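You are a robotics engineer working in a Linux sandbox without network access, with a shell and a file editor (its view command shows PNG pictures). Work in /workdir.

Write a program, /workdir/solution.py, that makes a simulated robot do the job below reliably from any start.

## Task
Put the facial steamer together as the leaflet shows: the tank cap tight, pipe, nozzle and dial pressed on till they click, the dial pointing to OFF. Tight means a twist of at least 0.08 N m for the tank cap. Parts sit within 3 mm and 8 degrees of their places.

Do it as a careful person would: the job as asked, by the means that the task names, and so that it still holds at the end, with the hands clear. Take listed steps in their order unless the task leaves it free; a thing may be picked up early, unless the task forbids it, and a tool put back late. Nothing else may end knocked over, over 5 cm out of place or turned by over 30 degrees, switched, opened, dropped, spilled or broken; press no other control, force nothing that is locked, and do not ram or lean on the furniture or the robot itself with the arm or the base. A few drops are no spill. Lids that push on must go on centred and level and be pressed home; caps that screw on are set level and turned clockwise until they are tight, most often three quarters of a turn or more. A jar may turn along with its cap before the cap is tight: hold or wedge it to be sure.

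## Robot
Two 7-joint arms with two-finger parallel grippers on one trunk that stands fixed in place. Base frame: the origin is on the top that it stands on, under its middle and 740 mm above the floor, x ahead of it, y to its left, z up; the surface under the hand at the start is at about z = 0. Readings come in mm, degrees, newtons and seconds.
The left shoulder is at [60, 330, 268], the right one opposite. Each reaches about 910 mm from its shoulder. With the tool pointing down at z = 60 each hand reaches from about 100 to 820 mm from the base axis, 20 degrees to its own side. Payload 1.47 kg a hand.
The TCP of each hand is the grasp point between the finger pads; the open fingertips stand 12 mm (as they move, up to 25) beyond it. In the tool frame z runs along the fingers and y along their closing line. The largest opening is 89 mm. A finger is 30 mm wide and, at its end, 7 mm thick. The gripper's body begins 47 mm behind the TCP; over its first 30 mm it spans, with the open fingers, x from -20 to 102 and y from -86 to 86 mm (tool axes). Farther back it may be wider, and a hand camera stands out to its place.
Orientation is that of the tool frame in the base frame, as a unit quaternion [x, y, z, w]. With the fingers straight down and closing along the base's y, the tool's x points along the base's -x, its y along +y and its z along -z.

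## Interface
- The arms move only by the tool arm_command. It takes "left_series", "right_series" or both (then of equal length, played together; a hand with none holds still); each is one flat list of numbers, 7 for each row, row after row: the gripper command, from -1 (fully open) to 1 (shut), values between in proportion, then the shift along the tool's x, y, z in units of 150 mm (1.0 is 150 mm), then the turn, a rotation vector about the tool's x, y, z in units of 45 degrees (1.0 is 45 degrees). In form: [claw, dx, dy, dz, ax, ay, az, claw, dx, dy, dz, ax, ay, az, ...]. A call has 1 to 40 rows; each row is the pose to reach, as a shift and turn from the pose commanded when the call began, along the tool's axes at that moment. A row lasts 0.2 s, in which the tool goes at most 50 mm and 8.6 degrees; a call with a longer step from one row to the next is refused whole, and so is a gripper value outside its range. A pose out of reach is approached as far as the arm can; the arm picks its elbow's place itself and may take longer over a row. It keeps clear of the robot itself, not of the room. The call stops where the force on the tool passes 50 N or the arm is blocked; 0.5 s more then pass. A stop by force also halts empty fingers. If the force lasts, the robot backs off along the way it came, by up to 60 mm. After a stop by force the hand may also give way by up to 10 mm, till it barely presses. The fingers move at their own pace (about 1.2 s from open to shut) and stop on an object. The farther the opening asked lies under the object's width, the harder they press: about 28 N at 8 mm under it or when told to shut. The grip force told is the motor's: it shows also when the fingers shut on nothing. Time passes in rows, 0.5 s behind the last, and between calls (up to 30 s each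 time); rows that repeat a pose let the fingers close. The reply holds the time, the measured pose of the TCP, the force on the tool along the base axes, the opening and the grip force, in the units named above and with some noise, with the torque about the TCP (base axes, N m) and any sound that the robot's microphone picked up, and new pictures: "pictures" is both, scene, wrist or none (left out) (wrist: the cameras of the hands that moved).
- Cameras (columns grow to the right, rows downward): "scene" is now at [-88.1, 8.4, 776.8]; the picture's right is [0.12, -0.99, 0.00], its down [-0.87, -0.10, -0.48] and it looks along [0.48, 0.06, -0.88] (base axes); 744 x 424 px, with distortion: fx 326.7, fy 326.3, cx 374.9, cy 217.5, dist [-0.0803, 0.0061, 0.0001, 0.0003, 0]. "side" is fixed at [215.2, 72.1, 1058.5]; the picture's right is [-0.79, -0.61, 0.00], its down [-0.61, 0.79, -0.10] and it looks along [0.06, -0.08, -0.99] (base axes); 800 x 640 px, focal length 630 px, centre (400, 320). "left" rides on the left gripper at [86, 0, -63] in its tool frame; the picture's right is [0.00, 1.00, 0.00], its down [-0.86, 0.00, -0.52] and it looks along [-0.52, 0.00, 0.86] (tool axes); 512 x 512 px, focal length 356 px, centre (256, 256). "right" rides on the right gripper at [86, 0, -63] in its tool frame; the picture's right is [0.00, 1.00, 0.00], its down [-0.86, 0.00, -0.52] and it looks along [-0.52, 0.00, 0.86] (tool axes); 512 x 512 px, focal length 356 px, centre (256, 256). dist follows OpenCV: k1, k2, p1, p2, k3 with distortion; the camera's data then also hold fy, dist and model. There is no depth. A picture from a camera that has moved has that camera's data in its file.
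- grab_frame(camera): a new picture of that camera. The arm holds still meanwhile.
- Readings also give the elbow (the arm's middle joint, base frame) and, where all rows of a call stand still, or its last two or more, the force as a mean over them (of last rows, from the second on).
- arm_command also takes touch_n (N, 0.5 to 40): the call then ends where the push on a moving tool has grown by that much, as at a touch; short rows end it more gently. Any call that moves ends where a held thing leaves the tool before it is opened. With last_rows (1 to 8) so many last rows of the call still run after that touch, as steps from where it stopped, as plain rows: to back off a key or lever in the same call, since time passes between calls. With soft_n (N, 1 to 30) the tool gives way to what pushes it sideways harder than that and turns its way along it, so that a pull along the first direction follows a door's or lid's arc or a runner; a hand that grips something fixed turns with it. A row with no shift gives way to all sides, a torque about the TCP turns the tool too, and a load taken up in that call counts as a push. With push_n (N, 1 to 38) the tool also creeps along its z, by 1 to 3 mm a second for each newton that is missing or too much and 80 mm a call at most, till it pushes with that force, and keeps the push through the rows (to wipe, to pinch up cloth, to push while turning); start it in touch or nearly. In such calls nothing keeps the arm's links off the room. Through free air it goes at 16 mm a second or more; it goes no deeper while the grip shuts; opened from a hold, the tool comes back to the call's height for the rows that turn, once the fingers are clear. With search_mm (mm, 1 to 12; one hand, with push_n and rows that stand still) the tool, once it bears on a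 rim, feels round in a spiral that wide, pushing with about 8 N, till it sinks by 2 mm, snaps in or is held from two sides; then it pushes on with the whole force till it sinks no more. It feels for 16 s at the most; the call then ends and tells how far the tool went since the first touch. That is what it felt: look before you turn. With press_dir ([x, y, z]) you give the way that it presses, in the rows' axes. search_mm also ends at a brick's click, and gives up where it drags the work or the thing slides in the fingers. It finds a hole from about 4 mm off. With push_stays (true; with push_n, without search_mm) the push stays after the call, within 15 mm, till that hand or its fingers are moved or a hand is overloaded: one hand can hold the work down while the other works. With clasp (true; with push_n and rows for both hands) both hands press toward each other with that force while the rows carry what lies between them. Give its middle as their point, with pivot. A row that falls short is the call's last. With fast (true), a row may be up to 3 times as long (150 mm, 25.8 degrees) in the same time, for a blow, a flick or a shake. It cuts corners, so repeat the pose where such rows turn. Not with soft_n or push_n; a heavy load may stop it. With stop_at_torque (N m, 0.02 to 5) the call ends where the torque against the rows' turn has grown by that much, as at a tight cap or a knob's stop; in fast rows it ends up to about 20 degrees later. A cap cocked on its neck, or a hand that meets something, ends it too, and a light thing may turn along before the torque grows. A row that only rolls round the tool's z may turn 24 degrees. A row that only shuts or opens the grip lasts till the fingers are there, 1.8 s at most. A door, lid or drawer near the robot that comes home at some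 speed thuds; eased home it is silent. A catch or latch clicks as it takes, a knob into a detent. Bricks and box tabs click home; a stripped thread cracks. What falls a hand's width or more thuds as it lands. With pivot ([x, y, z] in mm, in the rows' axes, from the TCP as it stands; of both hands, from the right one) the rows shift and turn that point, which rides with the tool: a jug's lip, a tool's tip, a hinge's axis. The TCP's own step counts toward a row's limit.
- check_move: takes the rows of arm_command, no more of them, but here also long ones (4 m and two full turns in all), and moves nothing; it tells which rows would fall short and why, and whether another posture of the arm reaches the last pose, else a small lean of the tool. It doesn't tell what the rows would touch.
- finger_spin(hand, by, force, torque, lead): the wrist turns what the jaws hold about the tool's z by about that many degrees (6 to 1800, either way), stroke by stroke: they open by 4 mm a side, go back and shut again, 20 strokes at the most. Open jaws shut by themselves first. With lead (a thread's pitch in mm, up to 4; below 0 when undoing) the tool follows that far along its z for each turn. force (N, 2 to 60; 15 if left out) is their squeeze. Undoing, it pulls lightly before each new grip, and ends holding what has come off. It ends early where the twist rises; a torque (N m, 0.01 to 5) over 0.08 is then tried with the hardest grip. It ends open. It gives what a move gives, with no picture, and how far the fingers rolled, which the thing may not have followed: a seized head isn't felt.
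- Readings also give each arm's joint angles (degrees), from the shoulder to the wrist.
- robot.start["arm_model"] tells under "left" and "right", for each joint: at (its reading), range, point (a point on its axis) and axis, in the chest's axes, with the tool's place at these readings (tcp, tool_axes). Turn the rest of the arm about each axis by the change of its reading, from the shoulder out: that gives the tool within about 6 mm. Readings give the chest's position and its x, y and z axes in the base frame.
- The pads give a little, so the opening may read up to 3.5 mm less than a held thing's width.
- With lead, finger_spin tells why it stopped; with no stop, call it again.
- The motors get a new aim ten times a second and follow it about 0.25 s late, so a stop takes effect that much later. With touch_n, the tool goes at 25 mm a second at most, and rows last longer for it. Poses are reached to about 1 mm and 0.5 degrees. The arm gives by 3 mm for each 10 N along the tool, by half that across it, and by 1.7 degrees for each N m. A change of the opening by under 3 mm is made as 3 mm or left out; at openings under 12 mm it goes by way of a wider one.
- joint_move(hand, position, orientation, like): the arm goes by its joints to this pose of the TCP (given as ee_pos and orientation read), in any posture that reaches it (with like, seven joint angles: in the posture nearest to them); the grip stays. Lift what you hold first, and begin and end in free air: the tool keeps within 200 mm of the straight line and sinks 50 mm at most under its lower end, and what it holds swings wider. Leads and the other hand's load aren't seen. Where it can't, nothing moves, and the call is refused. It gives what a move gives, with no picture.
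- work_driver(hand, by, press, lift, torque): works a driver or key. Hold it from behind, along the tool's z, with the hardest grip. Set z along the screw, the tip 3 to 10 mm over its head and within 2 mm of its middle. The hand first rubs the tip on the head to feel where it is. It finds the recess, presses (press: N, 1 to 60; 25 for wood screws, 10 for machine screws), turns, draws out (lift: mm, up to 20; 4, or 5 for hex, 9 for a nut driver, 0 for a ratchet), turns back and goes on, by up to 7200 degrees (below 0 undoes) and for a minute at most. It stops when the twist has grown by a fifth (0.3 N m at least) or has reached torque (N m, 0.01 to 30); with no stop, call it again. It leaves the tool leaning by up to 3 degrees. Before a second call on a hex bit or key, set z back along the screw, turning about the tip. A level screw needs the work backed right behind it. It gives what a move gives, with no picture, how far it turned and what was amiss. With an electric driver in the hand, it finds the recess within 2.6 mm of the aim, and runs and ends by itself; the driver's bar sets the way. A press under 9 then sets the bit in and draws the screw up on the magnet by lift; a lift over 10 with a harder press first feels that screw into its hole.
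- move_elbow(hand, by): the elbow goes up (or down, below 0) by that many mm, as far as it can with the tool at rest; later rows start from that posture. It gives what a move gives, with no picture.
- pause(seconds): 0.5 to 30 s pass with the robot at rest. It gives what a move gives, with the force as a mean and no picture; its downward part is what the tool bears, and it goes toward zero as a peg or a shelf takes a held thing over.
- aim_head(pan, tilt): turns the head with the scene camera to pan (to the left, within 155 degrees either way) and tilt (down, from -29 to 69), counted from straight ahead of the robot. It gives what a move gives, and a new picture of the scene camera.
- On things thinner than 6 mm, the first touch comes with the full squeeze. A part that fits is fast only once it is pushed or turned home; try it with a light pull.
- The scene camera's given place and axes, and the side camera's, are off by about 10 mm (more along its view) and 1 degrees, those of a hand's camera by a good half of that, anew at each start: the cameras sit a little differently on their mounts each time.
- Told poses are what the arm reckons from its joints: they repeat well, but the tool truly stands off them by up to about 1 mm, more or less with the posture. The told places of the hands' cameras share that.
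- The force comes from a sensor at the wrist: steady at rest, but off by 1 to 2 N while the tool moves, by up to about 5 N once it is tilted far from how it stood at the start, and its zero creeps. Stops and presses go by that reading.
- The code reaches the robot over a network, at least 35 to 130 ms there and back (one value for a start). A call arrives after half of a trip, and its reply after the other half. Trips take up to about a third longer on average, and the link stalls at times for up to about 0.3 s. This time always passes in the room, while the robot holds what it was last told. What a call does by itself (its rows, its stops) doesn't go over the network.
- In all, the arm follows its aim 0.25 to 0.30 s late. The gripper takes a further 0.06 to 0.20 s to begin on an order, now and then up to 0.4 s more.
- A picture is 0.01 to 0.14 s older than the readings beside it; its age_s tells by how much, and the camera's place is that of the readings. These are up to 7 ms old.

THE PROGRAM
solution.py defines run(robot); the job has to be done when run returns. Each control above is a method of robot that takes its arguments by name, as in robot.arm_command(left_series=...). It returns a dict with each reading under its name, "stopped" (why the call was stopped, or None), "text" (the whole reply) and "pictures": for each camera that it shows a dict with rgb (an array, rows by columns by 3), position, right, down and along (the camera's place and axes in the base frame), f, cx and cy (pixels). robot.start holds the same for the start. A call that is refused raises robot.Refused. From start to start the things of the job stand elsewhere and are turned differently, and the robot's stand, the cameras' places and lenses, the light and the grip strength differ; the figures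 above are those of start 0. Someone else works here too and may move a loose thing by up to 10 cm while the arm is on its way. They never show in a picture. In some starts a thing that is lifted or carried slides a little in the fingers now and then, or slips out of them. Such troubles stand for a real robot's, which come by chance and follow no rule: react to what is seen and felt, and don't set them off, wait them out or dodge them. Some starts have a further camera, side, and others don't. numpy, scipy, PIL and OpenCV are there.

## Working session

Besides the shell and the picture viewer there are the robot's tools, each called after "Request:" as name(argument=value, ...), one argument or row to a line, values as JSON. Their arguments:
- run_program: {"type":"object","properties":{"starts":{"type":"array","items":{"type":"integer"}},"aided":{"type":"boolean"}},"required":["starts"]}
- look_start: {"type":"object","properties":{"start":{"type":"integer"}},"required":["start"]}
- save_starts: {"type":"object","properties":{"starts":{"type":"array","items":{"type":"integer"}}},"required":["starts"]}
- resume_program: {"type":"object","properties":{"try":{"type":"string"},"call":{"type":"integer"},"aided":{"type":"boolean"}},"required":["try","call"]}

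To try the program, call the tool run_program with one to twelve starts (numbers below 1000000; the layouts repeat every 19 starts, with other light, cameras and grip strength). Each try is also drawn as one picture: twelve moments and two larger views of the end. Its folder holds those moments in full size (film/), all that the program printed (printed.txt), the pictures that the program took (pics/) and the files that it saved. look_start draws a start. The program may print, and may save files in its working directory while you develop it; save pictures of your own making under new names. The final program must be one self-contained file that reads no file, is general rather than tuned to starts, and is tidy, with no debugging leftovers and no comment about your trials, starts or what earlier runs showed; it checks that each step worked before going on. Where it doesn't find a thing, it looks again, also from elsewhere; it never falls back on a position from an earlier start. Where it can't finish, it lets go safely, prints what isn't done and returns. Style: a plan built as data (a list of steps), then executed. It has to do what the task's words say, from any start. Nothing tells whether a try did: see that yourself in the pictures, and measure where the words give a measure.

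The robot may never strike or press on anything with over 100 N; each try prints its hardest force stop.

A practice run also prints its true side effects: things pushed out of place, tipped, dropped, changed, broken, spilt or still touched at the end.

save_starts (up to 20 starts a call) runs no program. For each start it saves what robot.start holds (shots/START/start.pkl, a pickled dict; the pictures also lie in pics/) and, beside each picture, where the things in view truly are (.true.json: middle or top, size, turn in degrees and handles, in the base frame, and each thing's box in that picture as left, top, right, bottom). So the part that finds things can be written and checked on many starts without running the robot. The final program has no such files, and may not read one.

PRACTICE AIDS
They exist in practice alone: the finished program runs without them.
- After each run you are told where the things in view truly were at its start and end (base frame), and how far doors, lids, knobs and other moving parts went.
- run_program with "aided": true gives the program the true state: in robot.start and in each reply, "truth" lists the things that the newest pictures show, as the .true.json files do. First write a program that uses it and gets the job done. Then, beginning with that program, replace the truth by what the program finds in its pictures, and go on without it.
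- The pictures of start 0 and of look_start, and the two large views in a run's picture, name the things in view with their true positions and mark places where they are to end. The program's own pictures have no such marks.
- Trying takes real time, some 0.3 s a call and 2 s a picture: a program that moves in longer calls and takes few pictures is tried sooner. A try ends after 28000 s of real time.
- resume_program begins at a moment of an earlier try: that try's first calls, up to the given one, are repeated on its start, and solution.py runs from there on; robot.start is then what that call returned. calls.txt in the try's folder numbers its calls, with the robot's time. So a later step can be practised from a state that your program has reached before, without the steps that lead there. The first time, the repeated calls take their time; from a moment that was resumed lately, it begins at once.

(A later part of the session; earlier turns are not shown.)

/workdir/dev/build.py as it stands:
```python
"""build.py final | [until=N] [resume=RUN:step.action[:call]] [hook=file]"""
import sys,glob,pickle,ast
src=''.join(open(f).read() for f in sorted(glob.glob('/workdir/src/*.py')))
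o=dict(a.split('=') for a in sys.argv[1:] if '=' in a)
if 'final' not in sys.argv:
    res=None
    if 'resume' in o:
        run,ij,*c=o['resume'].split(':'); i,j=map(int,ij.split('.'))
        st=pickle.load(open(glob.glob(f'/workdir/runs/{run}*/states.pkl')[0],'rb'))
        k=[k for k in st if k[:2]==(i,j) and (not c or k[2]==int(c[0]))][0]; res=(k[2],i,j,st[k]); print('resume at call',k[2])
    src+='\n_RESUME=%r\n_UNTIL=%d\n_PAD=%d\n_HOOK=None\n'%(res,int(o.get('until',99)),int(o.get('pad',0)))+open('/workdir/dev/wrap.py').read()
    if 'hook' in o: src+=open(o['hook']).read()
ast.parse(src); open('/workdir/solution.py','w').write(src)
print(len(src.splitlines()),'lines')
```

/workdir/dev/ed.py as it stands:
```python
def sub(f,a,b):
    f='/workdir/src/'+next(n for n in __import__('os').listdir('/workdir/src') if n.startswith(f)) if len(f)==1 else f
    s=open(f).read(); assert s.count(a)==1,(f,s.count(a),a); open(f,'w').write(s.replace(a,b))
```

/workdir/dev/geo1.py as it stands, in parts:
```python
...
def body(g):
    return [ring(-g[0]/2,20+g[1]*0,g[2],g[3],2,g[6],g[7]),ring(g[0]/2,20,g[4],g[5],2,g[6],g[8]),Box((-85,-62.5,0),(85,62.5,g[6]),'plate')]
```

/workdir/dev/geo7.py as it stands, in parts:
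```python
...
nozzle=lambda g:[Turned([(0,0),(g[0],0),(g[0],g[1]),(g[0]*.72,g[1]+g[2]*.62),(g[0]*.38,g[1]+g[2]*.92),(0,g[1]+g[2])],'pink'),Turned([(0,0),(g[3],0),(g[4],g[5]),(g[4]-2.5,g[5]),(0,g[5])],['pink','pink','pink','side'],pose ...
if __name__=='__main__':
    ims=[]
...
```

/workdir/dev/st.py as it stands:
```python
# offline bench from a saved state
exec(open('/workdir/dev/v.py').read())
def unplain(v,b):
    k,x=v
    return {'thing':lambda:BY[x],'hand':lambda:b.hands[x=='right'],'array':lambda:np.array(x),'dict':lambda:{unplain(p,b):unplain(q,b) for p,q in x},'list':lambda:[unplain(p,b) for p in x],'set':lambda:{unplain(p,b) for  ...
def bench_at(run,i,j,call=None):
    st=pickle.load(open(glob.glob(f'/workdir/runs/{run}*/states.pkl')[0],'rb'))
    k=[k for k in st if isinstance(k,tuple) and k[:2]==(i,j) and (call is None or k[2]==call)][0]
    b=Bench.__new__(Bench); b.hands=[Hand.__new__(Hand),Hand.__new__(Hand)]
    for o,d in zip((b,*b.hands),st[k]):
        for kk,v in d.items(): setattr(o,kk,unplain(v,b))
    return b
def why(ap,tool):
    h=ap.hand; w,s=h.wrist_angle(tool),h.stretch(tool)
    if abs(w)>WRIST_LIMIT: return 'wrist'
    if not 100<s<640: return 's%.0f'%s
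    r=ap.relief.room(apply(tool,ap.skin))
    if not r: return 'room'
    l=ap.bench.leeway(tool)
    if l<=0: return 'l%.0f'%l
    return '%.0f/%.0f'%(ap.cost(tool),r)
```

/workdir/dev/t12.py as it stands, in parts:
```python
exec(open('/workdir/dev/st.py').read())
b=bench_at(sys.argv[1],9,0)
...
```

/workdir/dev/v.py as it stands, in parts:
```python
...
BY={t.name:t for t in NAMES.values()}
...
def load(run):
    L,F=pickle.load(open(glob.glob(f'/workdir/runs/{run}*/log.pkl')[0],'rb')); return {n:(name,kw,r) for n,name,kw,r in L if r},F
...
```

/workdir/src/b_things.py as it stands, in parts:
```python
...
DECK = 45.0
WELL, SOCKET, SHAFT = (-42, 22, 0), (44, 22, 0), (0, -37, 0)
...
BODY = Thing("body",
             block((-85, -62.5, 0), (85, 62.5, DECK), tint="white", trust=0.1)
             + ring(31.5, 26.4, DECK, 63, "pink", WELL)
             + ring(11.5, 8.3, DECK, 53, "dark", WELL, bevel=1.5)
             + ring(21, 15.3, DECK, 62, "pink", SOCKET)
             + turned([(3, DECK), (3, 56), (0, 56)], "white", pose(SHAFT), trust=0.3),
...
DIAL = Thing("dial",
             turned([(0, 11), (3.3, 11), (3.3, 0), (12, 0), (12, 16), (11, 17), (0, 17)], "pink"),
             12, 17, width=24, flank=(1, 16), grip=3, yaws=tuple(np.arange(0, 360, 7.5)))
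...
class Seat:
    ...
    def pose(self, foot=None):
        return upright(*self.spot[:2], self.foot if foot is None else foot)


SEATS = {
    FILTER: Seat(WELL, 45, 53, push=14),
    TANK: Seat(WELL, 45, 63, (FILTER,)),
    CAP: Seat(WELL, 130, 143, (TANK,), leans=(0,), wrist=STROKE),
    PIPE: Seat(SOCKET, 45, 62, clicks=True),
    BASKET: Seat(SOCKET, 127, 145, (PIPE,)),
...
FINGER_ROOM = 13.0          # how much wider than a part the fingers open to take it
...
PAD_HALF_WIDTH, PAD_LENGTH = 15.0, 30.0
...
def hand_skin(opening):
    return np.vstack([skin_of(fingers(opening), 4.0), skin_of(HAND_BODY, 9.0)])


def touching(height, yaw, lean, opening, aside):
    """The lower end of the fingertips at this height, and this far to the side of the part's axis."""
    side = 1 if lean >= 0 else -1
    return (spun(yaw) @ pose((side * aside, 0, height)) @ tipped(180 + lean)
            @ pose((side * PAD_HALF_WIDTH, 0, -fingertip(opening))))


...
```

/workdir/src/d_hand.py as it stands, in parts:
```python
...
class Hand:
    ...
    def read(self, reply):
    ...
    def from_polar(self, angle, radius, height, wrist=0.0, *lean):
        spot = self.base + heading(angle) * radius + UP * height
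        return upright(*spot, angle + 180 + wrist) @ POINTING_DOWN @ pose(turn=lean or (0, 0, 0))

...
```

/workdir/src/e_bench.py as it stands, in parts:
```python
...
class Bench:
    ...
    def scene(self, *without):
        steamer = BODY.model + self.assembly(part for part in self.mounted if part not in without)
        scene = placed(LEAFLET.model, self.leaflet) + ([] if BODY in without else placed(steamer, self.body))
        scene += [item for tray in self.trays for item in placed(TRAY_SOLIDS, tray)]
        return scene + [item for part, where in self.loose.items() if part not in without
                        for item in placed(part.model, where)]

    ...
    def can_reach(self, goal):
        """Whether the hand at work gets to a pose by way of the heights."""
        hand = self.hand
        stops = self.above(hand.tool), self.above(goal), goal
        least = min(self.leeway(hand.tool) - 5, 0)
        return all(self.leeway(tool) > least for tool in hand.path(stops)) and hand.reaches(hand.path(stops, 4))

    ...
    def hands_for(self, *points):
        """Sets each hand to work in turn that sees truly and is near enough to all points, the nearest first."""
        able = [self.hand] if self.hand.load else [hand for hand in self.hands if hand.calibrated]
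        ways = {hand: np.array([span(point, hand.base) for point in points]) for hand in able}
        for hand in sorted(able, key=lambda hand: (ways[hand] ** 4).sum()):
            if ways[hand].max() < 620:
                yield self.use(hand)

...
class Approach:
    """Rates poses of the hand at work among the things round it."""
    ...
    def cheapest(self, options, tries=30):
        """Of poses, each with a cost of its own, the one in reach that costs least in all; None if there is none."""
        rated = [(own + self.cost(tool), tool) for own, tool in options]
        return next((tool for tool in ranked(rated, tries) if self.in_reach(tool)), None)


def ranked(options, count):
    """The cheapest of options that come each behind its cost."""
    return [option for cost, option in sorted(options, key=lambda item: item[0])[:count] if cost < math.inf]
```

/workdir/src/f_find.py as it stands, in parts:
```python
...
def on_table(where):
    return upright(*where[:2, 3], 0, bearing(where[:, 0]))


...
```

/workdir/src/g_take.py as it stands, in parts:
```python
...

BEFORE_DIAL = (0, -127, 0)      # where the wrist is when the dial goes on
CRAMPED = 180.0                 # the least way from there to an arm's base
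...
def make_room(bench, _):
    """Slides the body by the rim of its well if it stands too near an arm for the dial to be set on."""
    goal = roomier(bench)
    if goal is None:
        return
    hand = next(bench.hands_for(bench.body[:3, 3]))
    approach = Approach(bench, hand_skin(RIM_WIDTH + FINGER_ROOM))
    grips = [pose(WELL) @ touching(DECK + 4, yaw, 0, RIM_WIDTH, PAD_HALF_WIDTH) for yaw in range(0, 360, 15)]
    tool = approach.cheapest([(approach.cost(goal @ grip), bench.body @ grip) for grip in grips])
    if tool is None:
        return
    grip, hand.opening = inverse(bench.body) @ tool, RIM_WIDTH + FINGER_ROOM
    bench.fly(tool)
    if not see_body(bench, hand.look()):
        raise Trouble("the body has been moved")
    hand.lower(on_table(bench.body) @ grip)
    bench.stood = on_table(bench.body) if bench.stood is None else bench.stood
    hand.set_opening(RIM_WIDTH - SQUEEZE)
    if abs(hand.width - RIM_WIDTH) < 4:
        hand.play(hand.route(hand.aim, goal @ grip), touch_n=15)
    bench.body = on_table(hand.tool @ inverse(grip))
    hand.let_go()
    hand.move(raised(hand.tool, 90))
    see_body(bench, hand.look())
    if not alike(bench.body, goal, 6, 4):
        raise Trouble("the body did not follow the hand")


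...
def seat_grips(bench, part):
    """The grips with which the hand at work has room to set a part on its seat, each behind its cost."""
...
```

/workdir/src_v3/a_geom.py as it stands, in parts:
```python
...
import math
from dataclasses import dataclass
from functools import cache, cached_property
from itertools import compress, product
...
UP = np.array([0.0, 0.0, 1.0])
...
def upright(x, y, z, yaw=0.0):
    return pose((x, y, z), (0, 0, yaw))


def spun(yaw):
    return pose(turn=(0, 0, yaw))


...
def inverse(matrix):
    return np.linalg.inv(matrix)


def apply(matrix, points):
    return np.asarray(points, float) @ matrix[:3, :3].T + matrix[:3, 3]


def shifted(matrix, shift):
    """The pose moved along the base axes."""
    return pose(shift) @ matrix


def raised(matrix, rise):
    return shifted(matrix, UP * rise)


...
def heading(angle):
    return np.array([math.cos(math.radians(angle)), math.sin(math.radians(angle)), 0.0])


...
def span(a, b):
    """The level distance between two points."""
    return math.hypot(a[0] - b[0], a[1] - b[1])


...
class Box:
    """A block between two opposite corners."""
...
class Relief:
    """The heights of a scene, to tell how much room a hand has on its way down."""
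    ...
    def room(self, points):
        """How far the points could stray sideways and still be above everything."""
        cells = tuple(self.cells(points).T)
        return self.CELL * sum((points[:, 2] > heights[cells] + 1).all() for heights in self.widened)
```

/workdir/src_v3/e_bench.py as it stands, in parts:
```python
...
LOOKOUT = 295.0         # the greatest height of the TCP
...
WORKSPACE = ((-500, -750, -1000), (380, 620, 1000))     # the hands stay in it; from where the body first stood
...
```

```bash
cd /workdir; nproc; cat > dev/map.py <<'E'
exec(open('/workdir/dev/st.py').read())
import copy
from multiprocessing import Pool
b0=bench_at('031_start5',2,0)
def parked(b,h):
    aside=400+(b.body[1,3]-h.base[1])*h.outward
    ang=math.degrees(math.asin(np.clip(aside/320,.05,.85)))
    h.tool=h.from_polar(ang*h.outward,320,LOOKOUT); h.elbow=h.base+heading(ang*h.outward)*20+UP*560
def cost(a):
    x,y,yaw,part=a; part=BY[part]
    b=copy.deepcopy(b0); b.loose={}; b.trays=[]
    b.body=upright(x,y,0,yaw); b.leaflet=upright(560,y,0,-90); b.workspace=Box(*b.body[:3,3]+WORKSPACE)
    order=list(SEATS); b.mounted={p:SEATS[p].pose() for p in order[:order.index(part)]}
    out=[]
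    for h in b.hands: parked(b,h)
    for h in b.hands:
        if span(b.body[:,3],h.base)>510: out.append(math.inf); continue
        b.hand=h; out.append(min([c for c,_ in seat_grips(b,part)],default=math.inf))
    return out
if __name__=='__main__':
    part=sys.argv[1]
    xs=range(120,301,30); ys=range(-330,1,30)
    for yaw in (-75,-95,-112):
        with Pool(4) as P: r=P.map(cost,[(x,y,yaw,part) for x in xs for y in list(ys)+[40,80,120]])
        print(part,'yaw',yaw,'\n   y:',' '.join('%7d'%y for y in list(ys)+[40,80,120]))
        n=len(ys)+3
        for i,x in enumerate(xs): print('x',x,' '.join('%7s'%('/'.join('-' if c==math.inf else '%.0f'%c for c in o)) for o in r[i*n:i*n+n]))
E
time python dev/map.py dial
```

```text
2
dial yaw -75 
   y:    -330    -300    -270    -240    -210    -180    -150    -120     -90     -60     -30       0      40      80     120
x 120     -/-     -/-     -/-     -/-    -/20    -/16   16/13   13/13   19/20     -/-     -/-     -/-     -/-     -/-   15/16
x 150     -/-     -/-     -/-     -/-    -/21    -/16   16/14   13/13   16/17     -/-     -/-     -/-     -/-     -/-   15/15
x 180     -/-     -/-     -/-     -/-    -/20    -/16   16/15   13/13   15/16   19/20     -/-     -/-     -/-   24/23   15/14
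x 210     -/-     -/-     -/-     -/-    -/19    -/16   15/16   13/13   15/15   16/17   19/20     -/-     -/-   16/16   14/14
x 240     -/-     -/-     -/-    -/24    -/21    -/18    -/15   13/13   13/13   15/16   17/18   21/20   24/24   15/14   13/13
x 270     -/-     -/-     -/-    -/22    -/20    -/19    -/14   13/13   13/13   14/14   15/15   15/16   15/15   14/14   13/12
x 300     -/-     -/-     -/-    -/21    -/19    -/16    -/14   13/13   13/13   13/13   13/13   13/13   13/13   13/13   13/13
dial yaw -95 
   y:    -330    -300    -270    -240    -210    -180    -150    -120     -90     -60     -30       0      40      80     120
x 120     -/-     -/-     -/-    -/20    -/16    -/14   17/16   19/19     -/-     -/-     -/-     -/-     -/-   21/20   17/14
x 150     -/-     -/-     -/-     -/-    -/17    -/14   16/15   18/18     -/-     -/-     -/-     -/-     -/-     -/-   17/15
x 180     -/-     -/-     -/-    -/41    -/17    -/16   16/15   17/16   22/22     -/-     -/-     -/-     -/-   17/16   17/16
x 210     -/-     -/-    -/30    -/19    -/17    -/16   15/14   17/16   20/19     -/-     -/-   41/38   18/17   15/14   16/16
x 240     -/-    -/29    -/19    -/17    -/17    -/15    -/14   16/15   18/18   22/21   36/36   20/18   16/15   15/14   16/16
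x 270     -/-    -/27    -/18    -/16    -/17    -/15    -/14   15/14   16/15   17/16   17/17   16/16   15/14   15/13   16/15
x 300     -/-    -/26    -/18    -/16    -/16    -/14    -/14   15/14   15/14   15/14   15/14   15/14   15/14   16/13   16/15
dial yaw -112 
   y:    -330    -300    -270    -240    -210    -180    -150    -120     -90     -60     -30       0      40      80     120
x 120     -/-     -/-     -/-    -/16    -/14    -/16   19/19   30/30     -/-     -/-     -/-     -/-     -/-   20/16   18/17
x 150     -/-     -/-     -/-    -/16    -/14    -/16   20/19   30/29     -/-     -/-     -/-     -/-     -/-   20/16   18/19
x 180     -/-     -/-    -/23    -/16    -/14    -/14   18/16   29/28     -/-     -/-     -/-     -/-   24/23   18/16   18/19
x 210     -/-    -/29    -/18    -/15    -/13    -/13   17/16   24/23   38/38     -/-   21/17   18/15   16/14   17/16   19/19
x 240    -/20    -/18    -/16    -/14    -/13    -/13    -/14   17/15   17/18   18/17   17/14   16/13   15/13   16/16   20/20
x 270    -/18    -/16    -/15    -/14    -/14    -/13    -/13   15/14   15/15   15/14   15/13   14/13   16/13   16/15   20/21
x 300    -/18    -/15    -/15    -/14    -/14    -/14    -/13   14/13   14/13   14/13   14/13   14/13   15/13   16/13   18/16
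real	2m20.470s
user	4m23.600s
sys	0m1.806s
```

```bash
cd /workdir; sed -i 's/for yaw in (-75,-95,-112)/for yaw in map(int,sys.argv[2:])/; s/xs=range(120,301,30)/xs=range(100,301,40)/' dev/map.py; (python dev/map.py nozzle -75 -112; python dev/map.py cap -95;  python dev/map.py filter -95) ; cat > dev/t15.py <<'E'
exec(open('/workdir/dev/map.py').read().split("if __name__")[0])
for s in range(19):
    try: T=json.load(open(glob.glob(f'/workdir/shots/{s}/**/*scene*.true.json',recursive=True)[0]))
    except Exception as e: print(s,e); continue
    T=T if isinstance(T,list) else T['things']
    t=[t for t in T if t['name']=='steamer body'][0]
    c=t.get('centre') or t.get('middle')
    print(s,c[:2],t['yaw'],['%.1f'%x for x in cost((c[0],c[1],t['yaw'],'dial'))],[ (u['centre'][:2]) for u in T if 'tray' in u['name'] or 'dial' in u['name']])
E
python dev/t15.py
```

```text
nozzle yaw -75 
   y:    -330    -300    -270    -240    -210    -180    -150    -120     -90     -60     -30       0      40      80     120
x 100     -/-     -/-    -/13    -/12     -/9     -/7    13/6     9/5     6/6     6/6     7/6     7/6     7/6     6/6     6/6
x 140     -/8     -/9     -/8     -/7     -/6     -/5     9/5     7/5     6/5     6/5     6/5     6/6     6/6     6/6     6/6
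x 180     -/5     -/5     -/5     -/5     -/5     -/5     7/5     6/5     6/5     6/5     6/5     6/5     6/5     6/6     6/6
x 220     -/5     -/5     -/5     -/5     -/5     -/5     6/5     6/5     6/5     6/5     6/5     6/5     6/5     6/5     6/5
x 260     -/5     -/5     -/5     -/5     -/5     -/5     -/5     6/5     6/5     6/5     6/5     6/5     6/5     6/5     6/5
x 300     -/5     -/5     -/5     -/5     -/5     -/5     -/5     6/5     6/5     6/5     6/5     6/5     6/5     6/5     6/5
nozzle yaw -112 
   y:    -330    -300    -270    -240    -210    -180    -150    -120     -90     -60     -30       0      40      80     120
x 100     -/-     -/-     -/-     -/-     -/-     -/-     -/8    17/6     7/6     6/7     6/7     6/7     7/8     7/9     6/7
x 140    -/10    -/12    -/18    -/14    -/13     -/9     -/7     9/6     6/6     6/6     6/6     6/7     6/7     6/7     5/6
x 180     -/6     -/7     -/8     -/8     -/7     -/6     9/6     6/6     6/6     5/6     5/6     5/6     5/6     5/6     5/6
x 220     -/5     -/5     -/5     -/5     -/5     -/6     6/6     5/6     5/6     5/6     5/6     5/6     5/6     5/6     5/6
x 260     -/5     -/5     -/5     -/5     -/5     -/5     -/6     5/6     5/6     5/6     5/6     5/6     5/6     5/6     5/6
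x 300     -/5     -/5     -/5     -/5     -/5     -/5     -/5     5/6     5/6     5/6     5/6     5/6     5/6     5/6     5/6
cap yaw -95 
   y:    -330    -300    -270    -240    -210    -180    -150    -120     -90     -60     -30       0      40      80     120
x 100     -/-     -/-     -/9     -/6     -/5     -/5     5/5     5/5     6/6     6/7     6/7     5/6     5/5     5/5     5/8
x 140    -/10     -/8     -/6     -/5     -/5     -/5     5/5     5/5     5/5     5/5     5/5     5/5     5/5     5/5     5/6
x 180     -/6     -/5     -/5     -/5     -/5     -/5     5/5     5/5     5/5     5/5     5/5     5/5     5/5     5/5     5/5
x 220     -/5     -/5     -/5     -/5     -/5     -/5     5/5     5/5     5/5     5/5     5/5     5/5     5/5     5/5     5/5
x 260     -/5     -/5     -/5     -/5     -/5     -/5     -/5     5/5     5/5     5/5     5/5     5/5     5/5     5/5     5/5
x 300     -/5     -/5     -/5     -/5     -/5     -/5     -/5     5/5     5/5     5/5     5/5     5/5     5/5     5/5     5/5
filter yaw -95 
   y:    -330    -300    -270    -240    -210    -180    -150    -120     -90     -60     -30       0      40      80     120
x 100    -/13    -/11     -/8     -/7     -/6     -/5     5/5     5/6     6/7     7/8     8/7     8/6     6/5     5/5     5/8
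x 140     -/9     -/8     -/7     -/7     -/5     -/5     5/5     5/5     5/6     5/6     6/5     6/5     5/5     5/5     5/6
x 180     -/7     -/7     -/6     -/5     -/5     -/5     5/5     5/5     5/5     5/5     5/5     5/5     5/5     5/5     5/5
x 220     -/5     -/5     -/5     -/5     -/5     -/5     5/5     5/5     5/5     5/5     5/5     5/5     5/5     5/5     5/5
x 260     -/5     -/5     -/5     -/5     -/5     -/5     -/5     5/5     5/5     5/5     5/5     5/5     5/5     5/5     5/5
x 300     -/5     -/5     -/5     -/5     -/5     -/5     -/5     5/5     5/5     5/5     5/5     5/5     5/5     5/5     5/5
0 [299.0, 13.0] -78.0 ['14.6', '14.7'] [[345.0, 197.0], [293.0, -262.0], [305.0, 277.0]]
1 [180.0, -160.0] -90.0 ['15.8', '14.7'] [[245.0, -3.0], [205.0, 77.0], [210.0, -523.0]]
2 [299.0, 24.0] -91.0 ['14.9', '13.4'] [[345.0, 197.0], [305.0, 277.0], [323.0, -302.0]]
3 [246.0, 41.0] -90.0 ['15.2', '13.1'] [[295.0, 247.0], [255.0, 327.0], [243.0, -279.0]]
4 [259.0, 73.0] -109.0 ['15.6', '14.1'] [[295.0, 247.0], [249.0, -253.0], [255.0, 327.0]]
5 [246.0, 73.0] -89.0 ['14.9', '13.8'] [[295.0, 247.0], [255.0, 327.0], [270.0, -272.0]]
6 [323.0, 16.0] -106.0 ['14.2', '13.1'] [[345.0, 197.0], [305.0, 277.0], [299.0, -281.0]]
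7 [259.0, 54.0] -112.0 ['14.6', '11.7'] [[295.0, 247.0], [255.0, 327.0], [243.0, -282.0]]
8 [260.0, 65.0] -100.0 ['15.1', '13.2'] [[300.0, 248.0], [267.0, -260.0], [260.0, 328.0]]
9 [207.0, -193.0] -73.0 ['inf', '18.2'] [[245.0, -3.0], [205.0, 77.0], [204.0, -524.0]]
10 [214.0, -241.0] -90.0 ['inf', '19.4'] [[245.0, -53.0], [205.0, 27.0], [211.0, -541.0]]
11 [204.0, -244.0] -78.0 ['inf', 'inf'] [[245.0, -53.0], [194.0, -522.0], [205.0, 27.0]]
12 [193.0, -178.0] -83.0 ['inf', '15.9'] [[245.0, -3.0], [203.0, -494.0], [205.0, 77.0]]
13 [193.0, -203.0] -88.0 ['inf', '17.1'] [[247.0, -3.0], [208.0, 77.0], [208.0, -521.0]]
14 [308.0, 23.0] -78.0 ['14.3', '13.7'] [[345.0, 197.0], [318.0, -286.0], [305.0, 277.0]]
15 [238.0, 81.0] -88.0 ['14.8', '13.8'] [[295.0, 247.0], [255.0, 327.0], [259.0, -259.0]]
16 [265.0, 82.0] -92.0 ['15.2', '13.4'] [[295.0, 247.0], [255.0, 327.0], [263.0, -268.0]]
17 [266.0, 65.0] -86.0 ['15.3', '13.9'] [[295.0, 247.0], [247.0, -254.0], [255.0, 327.0]]
18 [205.0, -201.0] -81.0 ['inf', '17.4'] [[245.0, -3.0], [231.0, -513.0], [205.0, 77.0]]
```

```bash
cd /workdir; cat > /tmp/e2.py <<'E'
exec(open('dev/ed.py').read())
s=open('src/g_take.py').read()
a=s.index('BEFORE_DIAL = '); b=s.index('    grip, hand.opening = inverse(bench.body) @ tool, RIM_WIDTH')
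s=s[:a]+'''EASE = 16.5                 # the most that a grip on the dial should cost at its seat
SLIDE, SWIVEL = 42.0, 24.0  # so little that the body is still in its place
SHIFTS = {0: 0.0, SLIDE: 1.0, 2 * SLIDE: 12.0}  # each with its cost; the long one is a last resort
RIM_WIDTH = 63.0


def awkwardness(bench, body):
    """What the best grip on the dial would cost at its seat, were the body at this pose with all else on it."""
    trial, home = copy(bench), body @ SEATS[DIAL].pose()
    trial.body, trial.mounted = body, {part: seat.pose() for part, seat in SEATS.items()}
    options = ranked([(cost, (cost, grip)) for cost, grip in seat_grips(trial, DIAL)], 6)
    return next((cost for cost, grip in options if trial.can_reach(home @ grip)), math.inf)


def roomier(bench):
    """A free pose of the body at which the dial is easier to set on; None if none is needed or there is none."""
    options = [(awkwardness(bench, bench.body), None)]
    if options[0][0] > EASE:
        stood, relief = on_table(bench.body) if bench.stood is None else bench.stood, Relief(bench.scene(BODY))
        for (shift, cost), swivel in product(SHIFTS.items(), (0, -SWIVEL, SWIVEL)):
            for angle in range(-90, 91, 30) if shift else [0]:
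                goal = shifted(stood @ spun(swivel), shift * heading(angle))
                if cost < min(cost for cost, _ in options) and relief.room(apply(raised(goal, 2), BODY.skin)) > 4:
                    options.append((cost + abs(swivel) / SWIVEL + awkwardness(bench, goal), goal))
    return min(options, key=lambda option: option[0])[1]


def make_room(bench, _):
    """Slides the body by the rim of its well if the robot stands so near that the dial could not be set on."""
    hand = next(bench.hands_for(bench.loose.get(DIAL, bench.body)[:3, 3], bench.body[:3, 3]), bench.hand)
    goal = roomier(bench)
    if goal is None:
        return
    before, after = (Approach(bench, hand_skin(RIM_WIDTH + FINGER_ROOM), without=gone) for gone in ([], [BODY]))
    grips = [pose(WELL) @ touching(DECK + 4, yaw, 0, RIM_WIDTH, PAD_HALF_WIDTH) for yaw in range(0, 360, 15)]
    tool = before.cheapest([(after.cost(goal @ grip), bench.body @ grip) for grip in grips])
    if tool is None:
        return
'''+s[b:]
open('src/g_take.py','w').write(s)
sub('a','from dataclasses import dataclass\n','from copy import copy\nfrom dataclasses import dataclass\n')
E
python /tmp/e2.py; sed -n 1,60p src/g_take.py
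```

```text
# ----------------------------------------------------------------------------
# Making room at the body
# ----------------------------------------------------------------------------

EASE = 16.5                 # the most that a grip on the dial should cost at its seat
SLIDE, SWIVEL = 42.0, 24.0  # so little that the body is still in its place
SHIFTS = {0: 0.0, SLIDE: 1.0, 2 * SLIDE: 12.0}  # each with its cost; the long one is a last resort
RIM_WIDTH = 63.0


def awkwardness(bench, body):
    """What the best grip on the dial would cost at its seat, were the body at this pose with all else on it."""
    trial, home = copy(bench), body @ SEATS[DIAL].pose()
    trial.body, trial.mounted = body, {part: seat.pose() for part, seat in SEATS.items()}
    options = ranked([(cost, (cost, grip)) for cost, grip in seat_grips(trial, DIAL)], 6)
    return next((cost for cost, grip in options if trial.can_reach(home @ grip)), math.inf)


def roomier(bench):
    """A free pose of the body at which the dial is easier to set on; None if none is needed or there is none."""
    options = [(awkwardness(bench, bench.body), None)]
    if options[0][0] > EASE:
        stood, relief = on_table(bench.body) if bench.stood is None else bench.stood, Relief(bench.scene(BODY))
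        for (shift, cost), swivel in product(SHIFTS.items(), (0, -SWIVEL, SWIVEL)):
            for angle in range(-90, 91, 30) if shift else [0]:
                goal = shifted(stood @ spun(swivel), shift * heading(angle))
                if cost < min(cost for cost, _ in options) and relief.room(apply(raised(goal, 2), BODY.skin)) > 4:
                    options.append((cost + abs(swivel) / SWIVEL + awkwardness(bench, goal), goal))
    return min(options, key=lambda option: option[0])[1]


def make_room(bench, _):
    """Slides the body by the rim of its well if the robot stands so near that the dial could not be set on."""
    hand = next(bench.hands_for(bench.loose.get(DIAL, bench.body)[:3, 3], bench.body[:3, 3]), bench.hand)
    goal = roomier(bench)
    if goal is None:
        return
    before, after = (Approach(bench, hand_skin(RIM_WIDTH + FINGER_ROOM), without=gone) for gone in ([], [BODY]))
    grips = [pose(WELL) @ touching(DECK + 4, yaw, 0, RIM_WIDTH, PAD_HALF_WIDTH) for yaw in range(0, 360, 15)]
    tool = before.cheapest([(after.cost(goal @ grip), bench.body @ grip) for grip in grips])
    if tool is None:
        return
    grip, hand.opening = inverse(bench.body) @ tool, RIM_WIDTH + FINGER_ROOM
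    bench.fly(tool)
    if not see_body(bench, hand.look()):
        raise Trouble("the body has been moved")
    hand.lower(on_table(bench.body) @ grip)
    bench.stood = on_table(bench.body) if bench.stood is None else bench.stood
    hand.set_opening(RIM_WIDTH - SQUEEZE)
    if abs(hand.width - RIM_WIDTH) < 4:
        hand.play(hand.route(hand.aim, goal @ grip), touch_n=15)
    bench.body = on_table(hand.tool @ inverse(grip))
    hand.let_go()
    hand.move(raised(hand.tool, 90))
    see_body(bench, hand.look())
    if not alike(bench.body, goal, 6, 4):
        raise Trouble("the body did not follow the hand")
```

```bash
cd /workdir; cat > /tmp/e3.py <<'E'
exec(open('dev/ed.py').read())
s=open('src/g_take.py').read()
a=s.index('    options = [(awkwardness(bench, bench.body), None)]'); b=s.index('def make_room')
s=s[:a]+'''    options = [(awkwardness(bench, bench.body), None)]
    if options[0][0] <= EASE:
        return None
    stood, relief = on_table(bench.body) if bench.stood is None else bench.stood, Relief(bench.scene(BODY))
    for (shift, effort), swivel in product(SHIFTS.items(), (0, -SWIVEL, SWIVEL)):
        for angle in range(-90, 91, 30) if shift else [0]:
            goal = shifted(stood @ spun(swivel), shift * heading(angle))
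            if relief.room(apply(raised(goal, 2), BODY.skin)) > 4:
                options.append((effort + abs(swivel) / SWIVEL + awkwardness(bench, goal), goal))
    return min(options, key=lambda option: option[0])[1]


'''+s[b:]
open('src/g_take.py','w').write(s)
sub('g','trial.body, trial.mounted = body, {part: seat.pose() for part, seat in SEATS.items()}','trial.body, trial.loose, trial.mounted = body, {}, {part: seat.pose() for part, seat in SEATS.items()}')
E
python /tmp/e3.py; grep -B1 "left the fingers" runs/*/printed.txt | grep -v "^--\|Trying" | cut -c1-260 | head -60
```

```text
runs/019_start3/printed.txt-  File "solution.py", line 744, in play
runs/019_start3/printed.txt:    raise Trouble(f"the {name} left the fingers")
runs/019_start3/printed.txt:<run_path>.Trouble: the nozzle left the fingers
runs/021_start16/printed.txt-223 t347 r take>feel [ 308.  -337.5  131.7] yaw-180 j7 5 F[0.3 0.3 1.4] T[0.0, 0.05, -0.01] w19.6  ['stopped in row 3 (right hand): the held thing left the tool; the commanded pose is now the measured one']
runs/021_start16/printed.txt:!! TROUBLE the pipe left the fingers
runs/021_start16/printed.txt-
runs/021_start16/printed.txt:TROUBLES [(223, 'the pipe left the fingers')]
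runs/023_start15/printed.txt-99 t179 l move [283.3 371.5 234.9] yaw-165 j7 0 F[ 0.1 -0.1  0. ] T[0.01, 0.02, 0.0] w41.5  ['stopped in row 5 (left hand): the held thing left the tool; the commanded pose is now the measured one']
runs/023_start15/printed.txt:!! TROUBLE the tank left the fingers
runs/023_start15/printed.txt-                                                                                                                                                                                                                                       
runs/023_start15/printed.txt:TROUBLES [(99, 'the tank left the fingers'), (136, 'the fingers met something beside the dial')]
runs/030_start1/printed.txt-215 t382 r set_on>take>pick>feel [ 252.4 -593.4  130.8] yaw-165 j7 -48 F[0.  0.7 0.2] T[-0.11, 0.0, 0.0] w20.0  ['stopped in row 3 (right hand): the held thing left the tool; the commanded pose is now the measured one']
runs/030_start1/printed.txt:!! TROUBLE the pipe left the fingers
runs/030_start1/printed.txt-244 t440 r set_on>take>pick>feel [ 252.9 -592.7  131.3] yaw-240 j7 22 F[ 0.   0.7 -0.2] T[-0.11, 0.01, -0.01] w24.8  
runs/030_start1/printed.txt:!! TROUBLE the pipe left the fingers
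runs/030_start1/printed.txt-                                                                                                                                                                                                                                        
runs/030_start1/printed.txt:TROUBLES [(215, 'the pipe left the fingers'), (244, 'the pipe left the fingers'), (245, 'the right hand was stopped on its way')]
```

```bash
cd /workdir; sed -i 's/if not 100<s<640/if not FOLDED<s<STRETCHED/' dev/st.py; python dev/build.py pad=1; python -m pyflakes solution.py 2>/dev/null | head
```

```text
2170 lines
```

Request:
run_program(
  starts=[3,4,17,18,11,1,12],
  aided=true,
)

```text
start 3: the program ran to its end; ended at 761 s after 451 calls; force stops 0; side effects: none; picture: runs/034_start3/film.png
truly, at the start (base frame, mm): steamer body middle [246.0, 41.0, 32.0], turned -90.0 degrees; charcoal filter middle [295.0, 307.0, 19.0], turned -90.0 degrees; water tank middle [285.0, 372.0, 53.0], turned -90.0 degrees; aroma basket middle [216.0, -193.0, 18.0], turned -92.0 degrees; aroma wick middle [286.0, -201.0, 23.0], turned -92.0 degrees; tank cap middle [225.0, 242.0, 13.0], turned -90.0 degrees; steam pipe middle [275.0, -356.0, 54.0], turned -92.0 degrees; swivel nozzle middle [270.0, -273.0, 41.0], turned -72.0 degrees; dial knob middle [295.0, 247.0, 13.0], turned -150.0 degrees; steamer leaflet middle [540.0, -33.0, 133.0], turned -85.0 degrees; left steamer tray middle [255.0, 327.0, 7.0], turned -90.0 degrees; right steamer tray middle [243.0, -279.0, 7.0], turned -92.0 degrees; honey stock carton middle [640.0, 425.0, 55.0], turned -91.0 degrees
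truly, at the end (base frame, mm): steamer body middle [246.0, 82.0, 32.0], turned -92.0 degrees; charcoal filter middle [270.0, 123.0, 60.0], turned -91.0 degrees; water tank middle [270.0, 123.0, 94.0], turned -77.0 degrees; aroma basket middle [267.0, 38.0, 141.0], turned -80.0 degrees; aroma wick middle [267.0, 38.0, 149.0], turned -64.0 degrees; tank cap middle [270.0, 123.0, 139.0], turned -18.0 degrees; steam pipe middle [267.0, 37.0, 95.0], turned -40.0 degrees; swivel nozzle middle [258.0, 38.0, 168.0], turned -91.0 degrees; dial knob middle [209.0, 83.0, 54.0], turned -91.0 degrees; right steamer tray middle [243.0, -279.0, 7.0], turned -92.0 degrees; left steamer tray middle [255.0, 327.0, 7.0], turned -90.0 degrees; olive stock carton middle [640.0, -380.0, 55.0], turned -92.0 degrees; honey stock carton middle [640.0, 425.0, 55.0], turned -91.0 degrees; steamer leaflet middle [540.0, -33.0, 133.0], turned -85.0 degrees; aloe stock carton middle [640.0, 665.0, 55.0], turned -88.0 degrees
                                                                                                                                                                                                                                                                                                                                                                                                                                                                                                                                                                                                                                                                                                                                                                                                                                                                                                                                                                                                                                                                                                                                                                                                                                                                                                                                                                                                                                        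                                                                                                                                                                                                                                                                                                                                                                                                                                                                                                                                                                                                                                                                                                                                                                                                                                                                                                                                                                                                                                                                                                                                               
TROUBLES []

start 4: the program ran to its end; ended at 738 s after 410 calls; force stops 0; side effects: none; picture: runs/034_start4/film.png
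truly, at the start (base frame, mm): steamer body middle [259.0, 73.0, 32.0], turned -109.0 degrees; charcoal filter middle [295.0, 307.0, 19.0], turned -90.0 degrees; water tank middle [285.0, 372.0, 53.0], turned -90.0 degrees; aroma basket middle [216.0, -169.0, 18.0], turned -88.0 degrees; aroma wick middle [286.0, -171.0, 23.0], turned -88.0 degrees; tank cap middle [225.0, 242.0, 13.0], turned -90.0 degrees; steam pipe middle [287.0, -326.0, 54.0], turned -88.0 degrees; swivel nozzle middle [276.0, -244.0, 41.0], turned -68.0 degrees; dial knob middle [295.0, 247.0, 13.0], turned -150.0 degrees; steamer leaflet middle [522.0, -5.0, 133.0], turned -105.0 degrees; right steamer tray middle [249.0, -253.0, 7.0], turned -88.0 degrees; left steamer tray middle [255.0, 327.0, 7.0], turned -90.0 degrees; olive stock carton middle [640.0, -380.0, 55.0], turned -92.0 degrees
truly, at the end (base frame, mm): steamer body middle [260.0, 73.0, 32.0], turned -109.0 degrees; charcoal filter middle [294.0, 106.0, 60.0], turned -94.0 degrees; water tank middle [294.0, 105.0, 94.0], turned -101.0 degrees; aroma basket middle [266.0, 24.0, 141.0], turned -83.0 degrees; aroma wick middle [266.0, 24.0, 149.0], turned -80.0 degrees; tank cap middle [294.0, 105.0, 139.0], turned 150.0 degrees; steam pipe middle [266.0, 24.0, 95.0], turned -31.0 degrees; swivel nozzle middle [258.0, 28.0, 168.0], turned -113.0 degrees; dial knob middle [225.0, 85.0, 54.0], turned -112.0 degrees; right steamer tray middle [249.0, -253.0, 7.0], turned -88.0 degrees; left steamer tray middle [255.0, 327.0, 7.0], turned -90.0 degrees; olive stock carton middle [640.0, -380.0, 55.0], turned -92.0 degrees; honey stock carton middle [640.0, 425.0, 55.0], turned -91.0 degrees; steamer leaflet middle [522.0,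 -5.0, 133.0], turned -105.0 degrees; aloe stock carton middle [640.0, 665.0, 55.0], turned -88.0 degrees
                                                                                                                                                                                                                                                                                                                                                                                                                                                                                                                                                                                                                                                                                                                                                                                                                                                                                                                                                                                                                                                                                                                                                                                                                                                                                                                                                                                                                                                                                                                                                                                                                                                                                                                                                                                                                                                                                                                                                                                                                                                                                                                                                                                                                                                                                                                                                                                      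                                                                                                                                                                                                 
TROUBLES []

start 17: the program ran to its end; ended at 754 s after 420 calls; force stops 0; side effects: none; picture: runs/034_start17/film.png
truly, at the start (base frame, mm): steamer body middle [266.0, 65.0, 32.0], turned -86.0 degrees; charcoal filter middle [295.0, 307.0, 19.0], turned -90.0 degrees; water tank middle [285.0, 372.0, 53.0], turned -90.0 degrees; aroma basket middle [220.0, -168.0, 18.0], turned -92.0 degrees; aroma wick middle [290.0, -175.0, 23.0], turned -92.0 degrees; tank cap middle [225.0, 242.0, 13.0], turned -90.0 degrees; steam pipe middle [279.0, -330.0, 54.0], turned -92.0 degrees; swivel nozzle middle [274.0, -248.0, 41.0], turned -72.0 degrees; dial knob middle [295.0, 247.0, 13.0], turned -150.0 degrees; steamer leaflet middle [531.0, 67.0, 133.0], turned -76.0 degrees; right steamer tray middle [247.0, -254.0, 7.0], turned -92.0 degrees; left steamer tray middle [255.0, 327.0, 7.0], turned -90.0 degrees; olive stock carton middle [640.0, -380.0, 55.0], turned -92.0 degrees
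truly, at the end (base frame, mm): steamer body middle [266.0, 65.0, 32.0], turned -86.0 degrees; charcoal filter middle [285.0, 108.0, 60.0], turned -71.0 degrees; water tank middle [285.0, 109.0, 94.0], turned -66.0 degrees; aroma basket middle [291.0, 23.0, 141.0], turned -73.0 degrees; aroma wick middle [292.0, 23.0, 149.0], turned -58.0 degrees; tank cap middle [285.0, 109.0, 139.0], turned 159.0 degrees; steam pipe middle [291.0, 23.0, 95.0], turned -29.0 degrees; swivel nozzle middle [282.0, 22.0, 168.0], turned -86.0 degrees; dial knob middle [229.0, 63.0, 54.0], turned -87.0 degrees; right steamer tray middle [247.0, -254.0, 7.0], turned -92.0 degrees; left steamer tray middle [255.0, 327.0, 7.0], turned -90.0 degrees; olive stock carton middle [640.0, -380.0, 55.0], turned -92.0 degrees; honey stock carton middle [640.0, 425.0, 55.0], turned -91.0 degrees; aloe stock carton middle [640.0, 665.0, 55.0], turned -88.0 degrees
                                                                                                                                                                                                                                                                                                                                                                                                                                                                                                                                                                                                                                                                                                                                                                                                                                                                                                                                                                                                                                                                                                                                                                                                                                                                                                                                                                                                                                                                                                            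                                                                                                                                                                                                                                                                                                                                                                                                                                                                                                                                                                                                                                                                                                                                                                                                                                                                                                                                                                                                                                                                           
TROUBLES []

start 18: the program ran to its end; ended at 714 s after 510 calls; force stops 0; side effects: none; picture: runs/034_start18/film.png
truly, at the start (base frame, mm): steamer body middle [205.0, -201.0, 32.0], turned -81.0 degrees; charcoal filter middle [245.0, 57.0, 19.0], turned -90.0 degrees; water tank middle [235.0, 122.0, 53.0], turned -90.0 degrees; aroma basket middle [175.0, -443.0, 18.0], turned -71.0 degrees; aroma wick middle [243.0, -425.0, 23.0], turned -71.0 degrees; tank cap middle [175.0, -8.0, 13.0], turned -90.0 degrees; steam pipe middle [289.0, -573.0, 54.0], turned -71.0 degrees; swivel nozzle middle [254.0, -498.0, 41.0], turned -51.0 degrees; dial knob middle [245.0, -3.0, 13.0], turned -150.0 degrees; honey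 stock carton middle [590.0, 175.0, 55.0], turned -91.0 degrees; steamer leaflet middle [497.0, -242.0, 133.0], turned -89.0 degrees; right steamer tray middle [231.0, -513.0, 7.0], turned -71.0 degrees; left steamer tray middle [205.0, 77.0, 7.0], turned -90.0 degrees
truly, at the end (base frame, mm): steamer body middle [214.0, -206.0, 32.0], turned -97.0 degrees; charcoal filter middle [241.0, -167.0, 60.0], turned 179.0 degrees; water tank middle [240.0, -167.0, 94.0], turned -56.0 degrees; aroma basket middle [230.0, -253.0, 141.0], turned 27.0 degrees; aroma wick middle [231.0, -253.0, 149.0], turned -3.0 degrees; tank cap middle [240.0, -167.0, 139.0], turned 54.0 degrees; steam pipe middle [230.0, -253.0, 95.0], turned -3.0 degrees; swivel nozzle middle [221.0, -252.0, 168.0], turned -97.0 degrees; dial knob middle [177.0, -202.0, 54.0], turned -96.0 degrees; right steamer tray middle [231.0, -513.0, 7.0], turned -71.0 degrees; aloe stock carton middle [590.0, 415.0, 55.0], turned -88.0 degrees; honey stock carton middle [590.0, 175.0, 55.0], turned -91.0 degrees; left steamer tray middle [205.0, 77.0, 7.0], turned -90.0 degrees; olive stock carton middle [590.0, -630.0, 55.0], turned -92.0 degrees
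                                                                                                                                                                                                                                                                                                                                                                                                                                                                                                                                                                                                                                                                                                                                                                                                                                                                                                                                                                                                                                                                                                                                                                                                                                                                                                                                                                                                                                                                                                                                                                                                                                                                                                                                                                                                                                                                                                                                                                                                                                                                                                                                                                                                                                                                                                                                                                                                                                                                                                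                                                                                       
TROUBLES []

start 11: the program ran to its end; ended at 830 s after 603 calls; force stops 0; side effects: none; picture: runs/034_start11/film.png
truly, at the start (base frame, mm): steamer body middle [204.0, -244.0, 32.0], turned -78.0 degrees; charcoal filter middle [245.0, 7.0, 19.0], turned -90.0 degrees; water tank middle [235.0, 72.0, 53.0], turned -90.0 degrees; aroma basket middle [163.0, -437.0, 18.0], turned -89.0 degrees; aroma wick middle [233.0, -441.0, 23.0], turned -89.0 degrees; tank cap middle [175.0, -58.0, 13.0], turned -90.0 degrees; steam pipe middle [231.0, -596.0, 54.0], turned -89.0 degrees; swivel nozzle middle [221.0, -514.0, 41.0], turned -69.0 degrees; dial knob middle [245.0, -53.0, 13.0], turned -150.0 degrees; right steamer tray middle [194.0, -522.0, 7.0], turned -89.0 degrees; left steamer tray middle [205.0, 27.0, 7.0], turned -90.0 degrees; steamer leaflet middle [470.0, -279.0, 133.0], turned -101.0 degrees; honey stock carton middle [590.0, 125.0, 55.0], turned -91.0 degrees
truly, at the end (base frame, mm): steamer body middle [206.0, -205.0, 32.0], turned -98.0 degrees; charcoal filter middle [234.0, -166.0, 60.0], turned 172.0 degrees; water tank middle [234.0, -167.0, 94.0], turned -56.0 degrees; aroma basket middle [222.0, -252.0, 141.0], turned -22.0 degrees; aroma wick middle [222.0, -252.0, 149.0], turned -7.0 degrees; tank cap middle [234.0, -167.0, 139.0], turned 48.0 degrees; steam pipe middle [222.0, -252.0, 95.0], turned -7.0 degrees; swivel nozzle middle [213.0, -251.0, 168.0], turned -97.0 degrees; dial knob middle [170.0, -200.0, 54.0], turned -98.0 degrees; right steamer tray middle [194.0, -522.0, 7.0], turned -89.0 degrees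; aloe stock carton middle [590.0, 365.0, 55.0], turned -88.0 degrees; honey stock carton middle [590.0, 125.0, 55.0], turned -91.0 degrees; olive stock carton middle [590.0, -680.0, 55.0], turned -92.0 degrees
                                                                                                                                                                                                                                                                                                                                                                                                                                                                                                                                                                                                                                                                                                                                                                                                                                                                                                                                                                                                                                                                                                                                                                                                                                                                                                                                                                                                                                                                                                                                                                                                                                                                                                                                                                                                                                                                                                                                                                                                                                                                                                                                                                                                                                                                             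                                                                                                                                          
TROUBLES [(85, 'the body did not follow the hand'), (131, 'the body did not follow the hand'), (169, 'the body has been moved'), (216, 'the body did not follow the hand')]

start 1: the program ran to its end; ended at 790 s after 558 calls; force stops 0; side effects: none; picture: runs/034_start1/film.png
truly, at the start (base frame, mm): steamer body middle [180.0, -160.0, 32.0], turned -90.0 degrees; charcoal filter middle [245.0, 57.0, 19.0], turned -90.0 degrees; water tank middle [235.0, 122.0, 53.0], turned -90.0 degrees; aroma basket middle [172.0, -442.0, 18.0], turned -84.0 degrees; aroma wick middle [242.0, -439.0, 23.0], turned -84.0 degrees; tank cap middle [175.0, -8.0, 13.0], turned -90.0 degrees; steam pipe middle [253.0, -594.0, 54.0], turned -84.0 degrees; swivel nozzle middle [236.0, -513.0, 41.0], turned -64.0 degrees; dial knob middle [245.0, -3.0, 13.0], turned -150.0 degrees; steamer leaflet middle [488.0, -223.0, 133.0], turned -103.0 degrees; left steamer tray middle [205.0, 77.0, 7.0], turned -90.0 degrees; honey stock carton middle [590.0, 175.0, 55.0], turned -91.0 degrees; right steamer tray middle [210.0, -523.0, 7.0], turned -84.0 degrees
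truly, at the end (base frame, mm): steamer body middle [262.0, -199.0, 32.0], turned -107.0 degrees; charcoal filter middle [295.0, -165.0, 60.0], turned 178.0 degrees; water tank middle [294.0, -165.0, 94.0], turned -85.0 degrees; aroma basket middle [270.0, -248.0, 141.0], turned 33.0 degrees; aroma wick middle [270.0, -247.0, 149.0], turned -26.0 degrees; tank cap middle [294.0, -165.0, 139.0], turned 35.0 degrees; steam pipe middle [270.0, -248.0, 95.0], turned -87.0 degrees; swivel nozzle middle [262.0, -245.0, 168.0], turned -106.0 degrees; dial knob middle [226.0, -188.0, 54.0], turned -108.0 degrees; right steamer tray middle [210.0, -523.0, 7.0], turned -84.0 degrees; aloe stock carton middle [590.0, 415.0, 55.0], turned -88.0 degrees; honey stock carton middle [590.0, 175.0, 55.0], turned -91.0 degrees; olive stock carton middle [590.0, -630.0, 55.0], turned -92.0 degrees; left steamer tray middle [205.0, 77.0, 7.0], turned -90.0 degrees
                                                                                                                                                                                                                                                                                                                                                                                                                                                                                                                                                                                                                                                                                                                                                                                                                                                                                                                                                                                                                                                                                                                                                                                                                                                                                                                                                                                                                                                                                             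                                                                                                                                                                                                                                                                                                                                                                                                                                                                                                                                                                                                                                                                                                                                                                                                                                                                                                                                                                                                   
TROUBLES [(344, 'the hand cannot set the basket on its seat'), (362, 'the right hand fell short')]

start 12: the program ran to its end; ended at 827 s after 582 calls; force stops 0; side effects: none; picture: runs/034_start12/film.png
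truly, at the start (base frame, mm): steamer body middle [193.0, -178.0, 32.0], turned -83.0 degrees; charcoal filter middle [245.0, 57.0, 19.0], turned -90.0 degrees; water tank middle [235.0, 122.0, 53.0], turned -90.0 degrees; aroma basket middle [174.0, -409.0, 18.0], turned -90.0 degrees; aroma wick middle [244.0, -414.0, 23.0], turned -90.0 degrees; tank cap middle [175.0, -8.0, 13.0], turned -90.0 degrees; steam pipe middle [237.0, -569.0, 54.0], turned -90.0 degrees; swivel nozzle middle [230.0, -487.0, 41.0], turned -70.0 degrees; dial knob middle [245.0, -3.0, 13.0], turned -150.0 degrees; steamer leaflet middle [481.0, -194.0, 133.0], turned -96.0 degrees; honey stock carton middle [590.0, 175.0, 55.0], turned -91.0 degrees; right steamer tray middle [203.0, -494.0, 7.0], turned -90.0 degrees; left steamer tray middle [205.0, 77.0, 7.0], turned -90.0 degrees
truly, at the end (base frame, mm): steamer body middle [199.0, -182.0, 32.0], turned -99.0 degrees; charcoal filter middle [228.0, -144.0, 60.0], turned -163.0 degrees; water tank middle [227.0, -144.0, 94.0], turned -37.0 degrees; aroma basket middle [215.0, -229.0, 141.0], turned -23.0 degrees; aroma wick middle [215.0, -229.0, 149.0], turned -20.0 degrees; tank cap middle [227.0, -144.0, 139.0], turned 63.0 degrees; steam pipe middle [214.0, -229.0, 95.0], turned 6.0 degrees; swivel nozzle middle [198.0, -490.0, 41.0], turned -139.0 degrees; dial knob middle [245.0, -3.0, 13.0], turned -150.0 degrees; right steamer tray middle [203.0, -494.0, 7.0], turned -90.0 degrees; aloe stock carton middle [590.0, 415.0, 55.0], turned -88.0 degrees; honey stock carton middle [590.0, 175.0, 55.0], turned -91.0 degrees; olive stock carton middle [590.0, -630.0, 55.0], turned -92.0 degrees; left steamer tray middle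 [205.0, 77.0, 7.0], turned -90.0 degrees
                                                                                                                                                                                                                                                                                                                                                                                                                                                                                                                                                                                                                                                                                                                                                                                                                                                                                                                                                                                                                                                                                                                                                                                                                                                                                                                                                                                                                                                                                                                                                                                                                                                                                                                                
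TROUBLES [(374, 'the right hand met something on its way down'), (392, 'the right hand met something on its way down'), (411, 'the right hand met something on its way down'), (417, 'the right hand met something on its way down'), (435, 'the right hand met something on its way down'), (453, 'the right hand met something on its way down'), (459, 'the right hand met something on its way down'), (478, 'the right hand met something on its way down'), (496, 'the right hand met something on its way down'), (501, 'the right hand met something on its way down'), (519, 'the right hand met something on its way down'), (537, 'the right hand met something on its way down'), (542, 'the right hand met something on its way down'), (560, 'the right hand met something on its way down'), (578, 'the right hand met something on its way down')]
```

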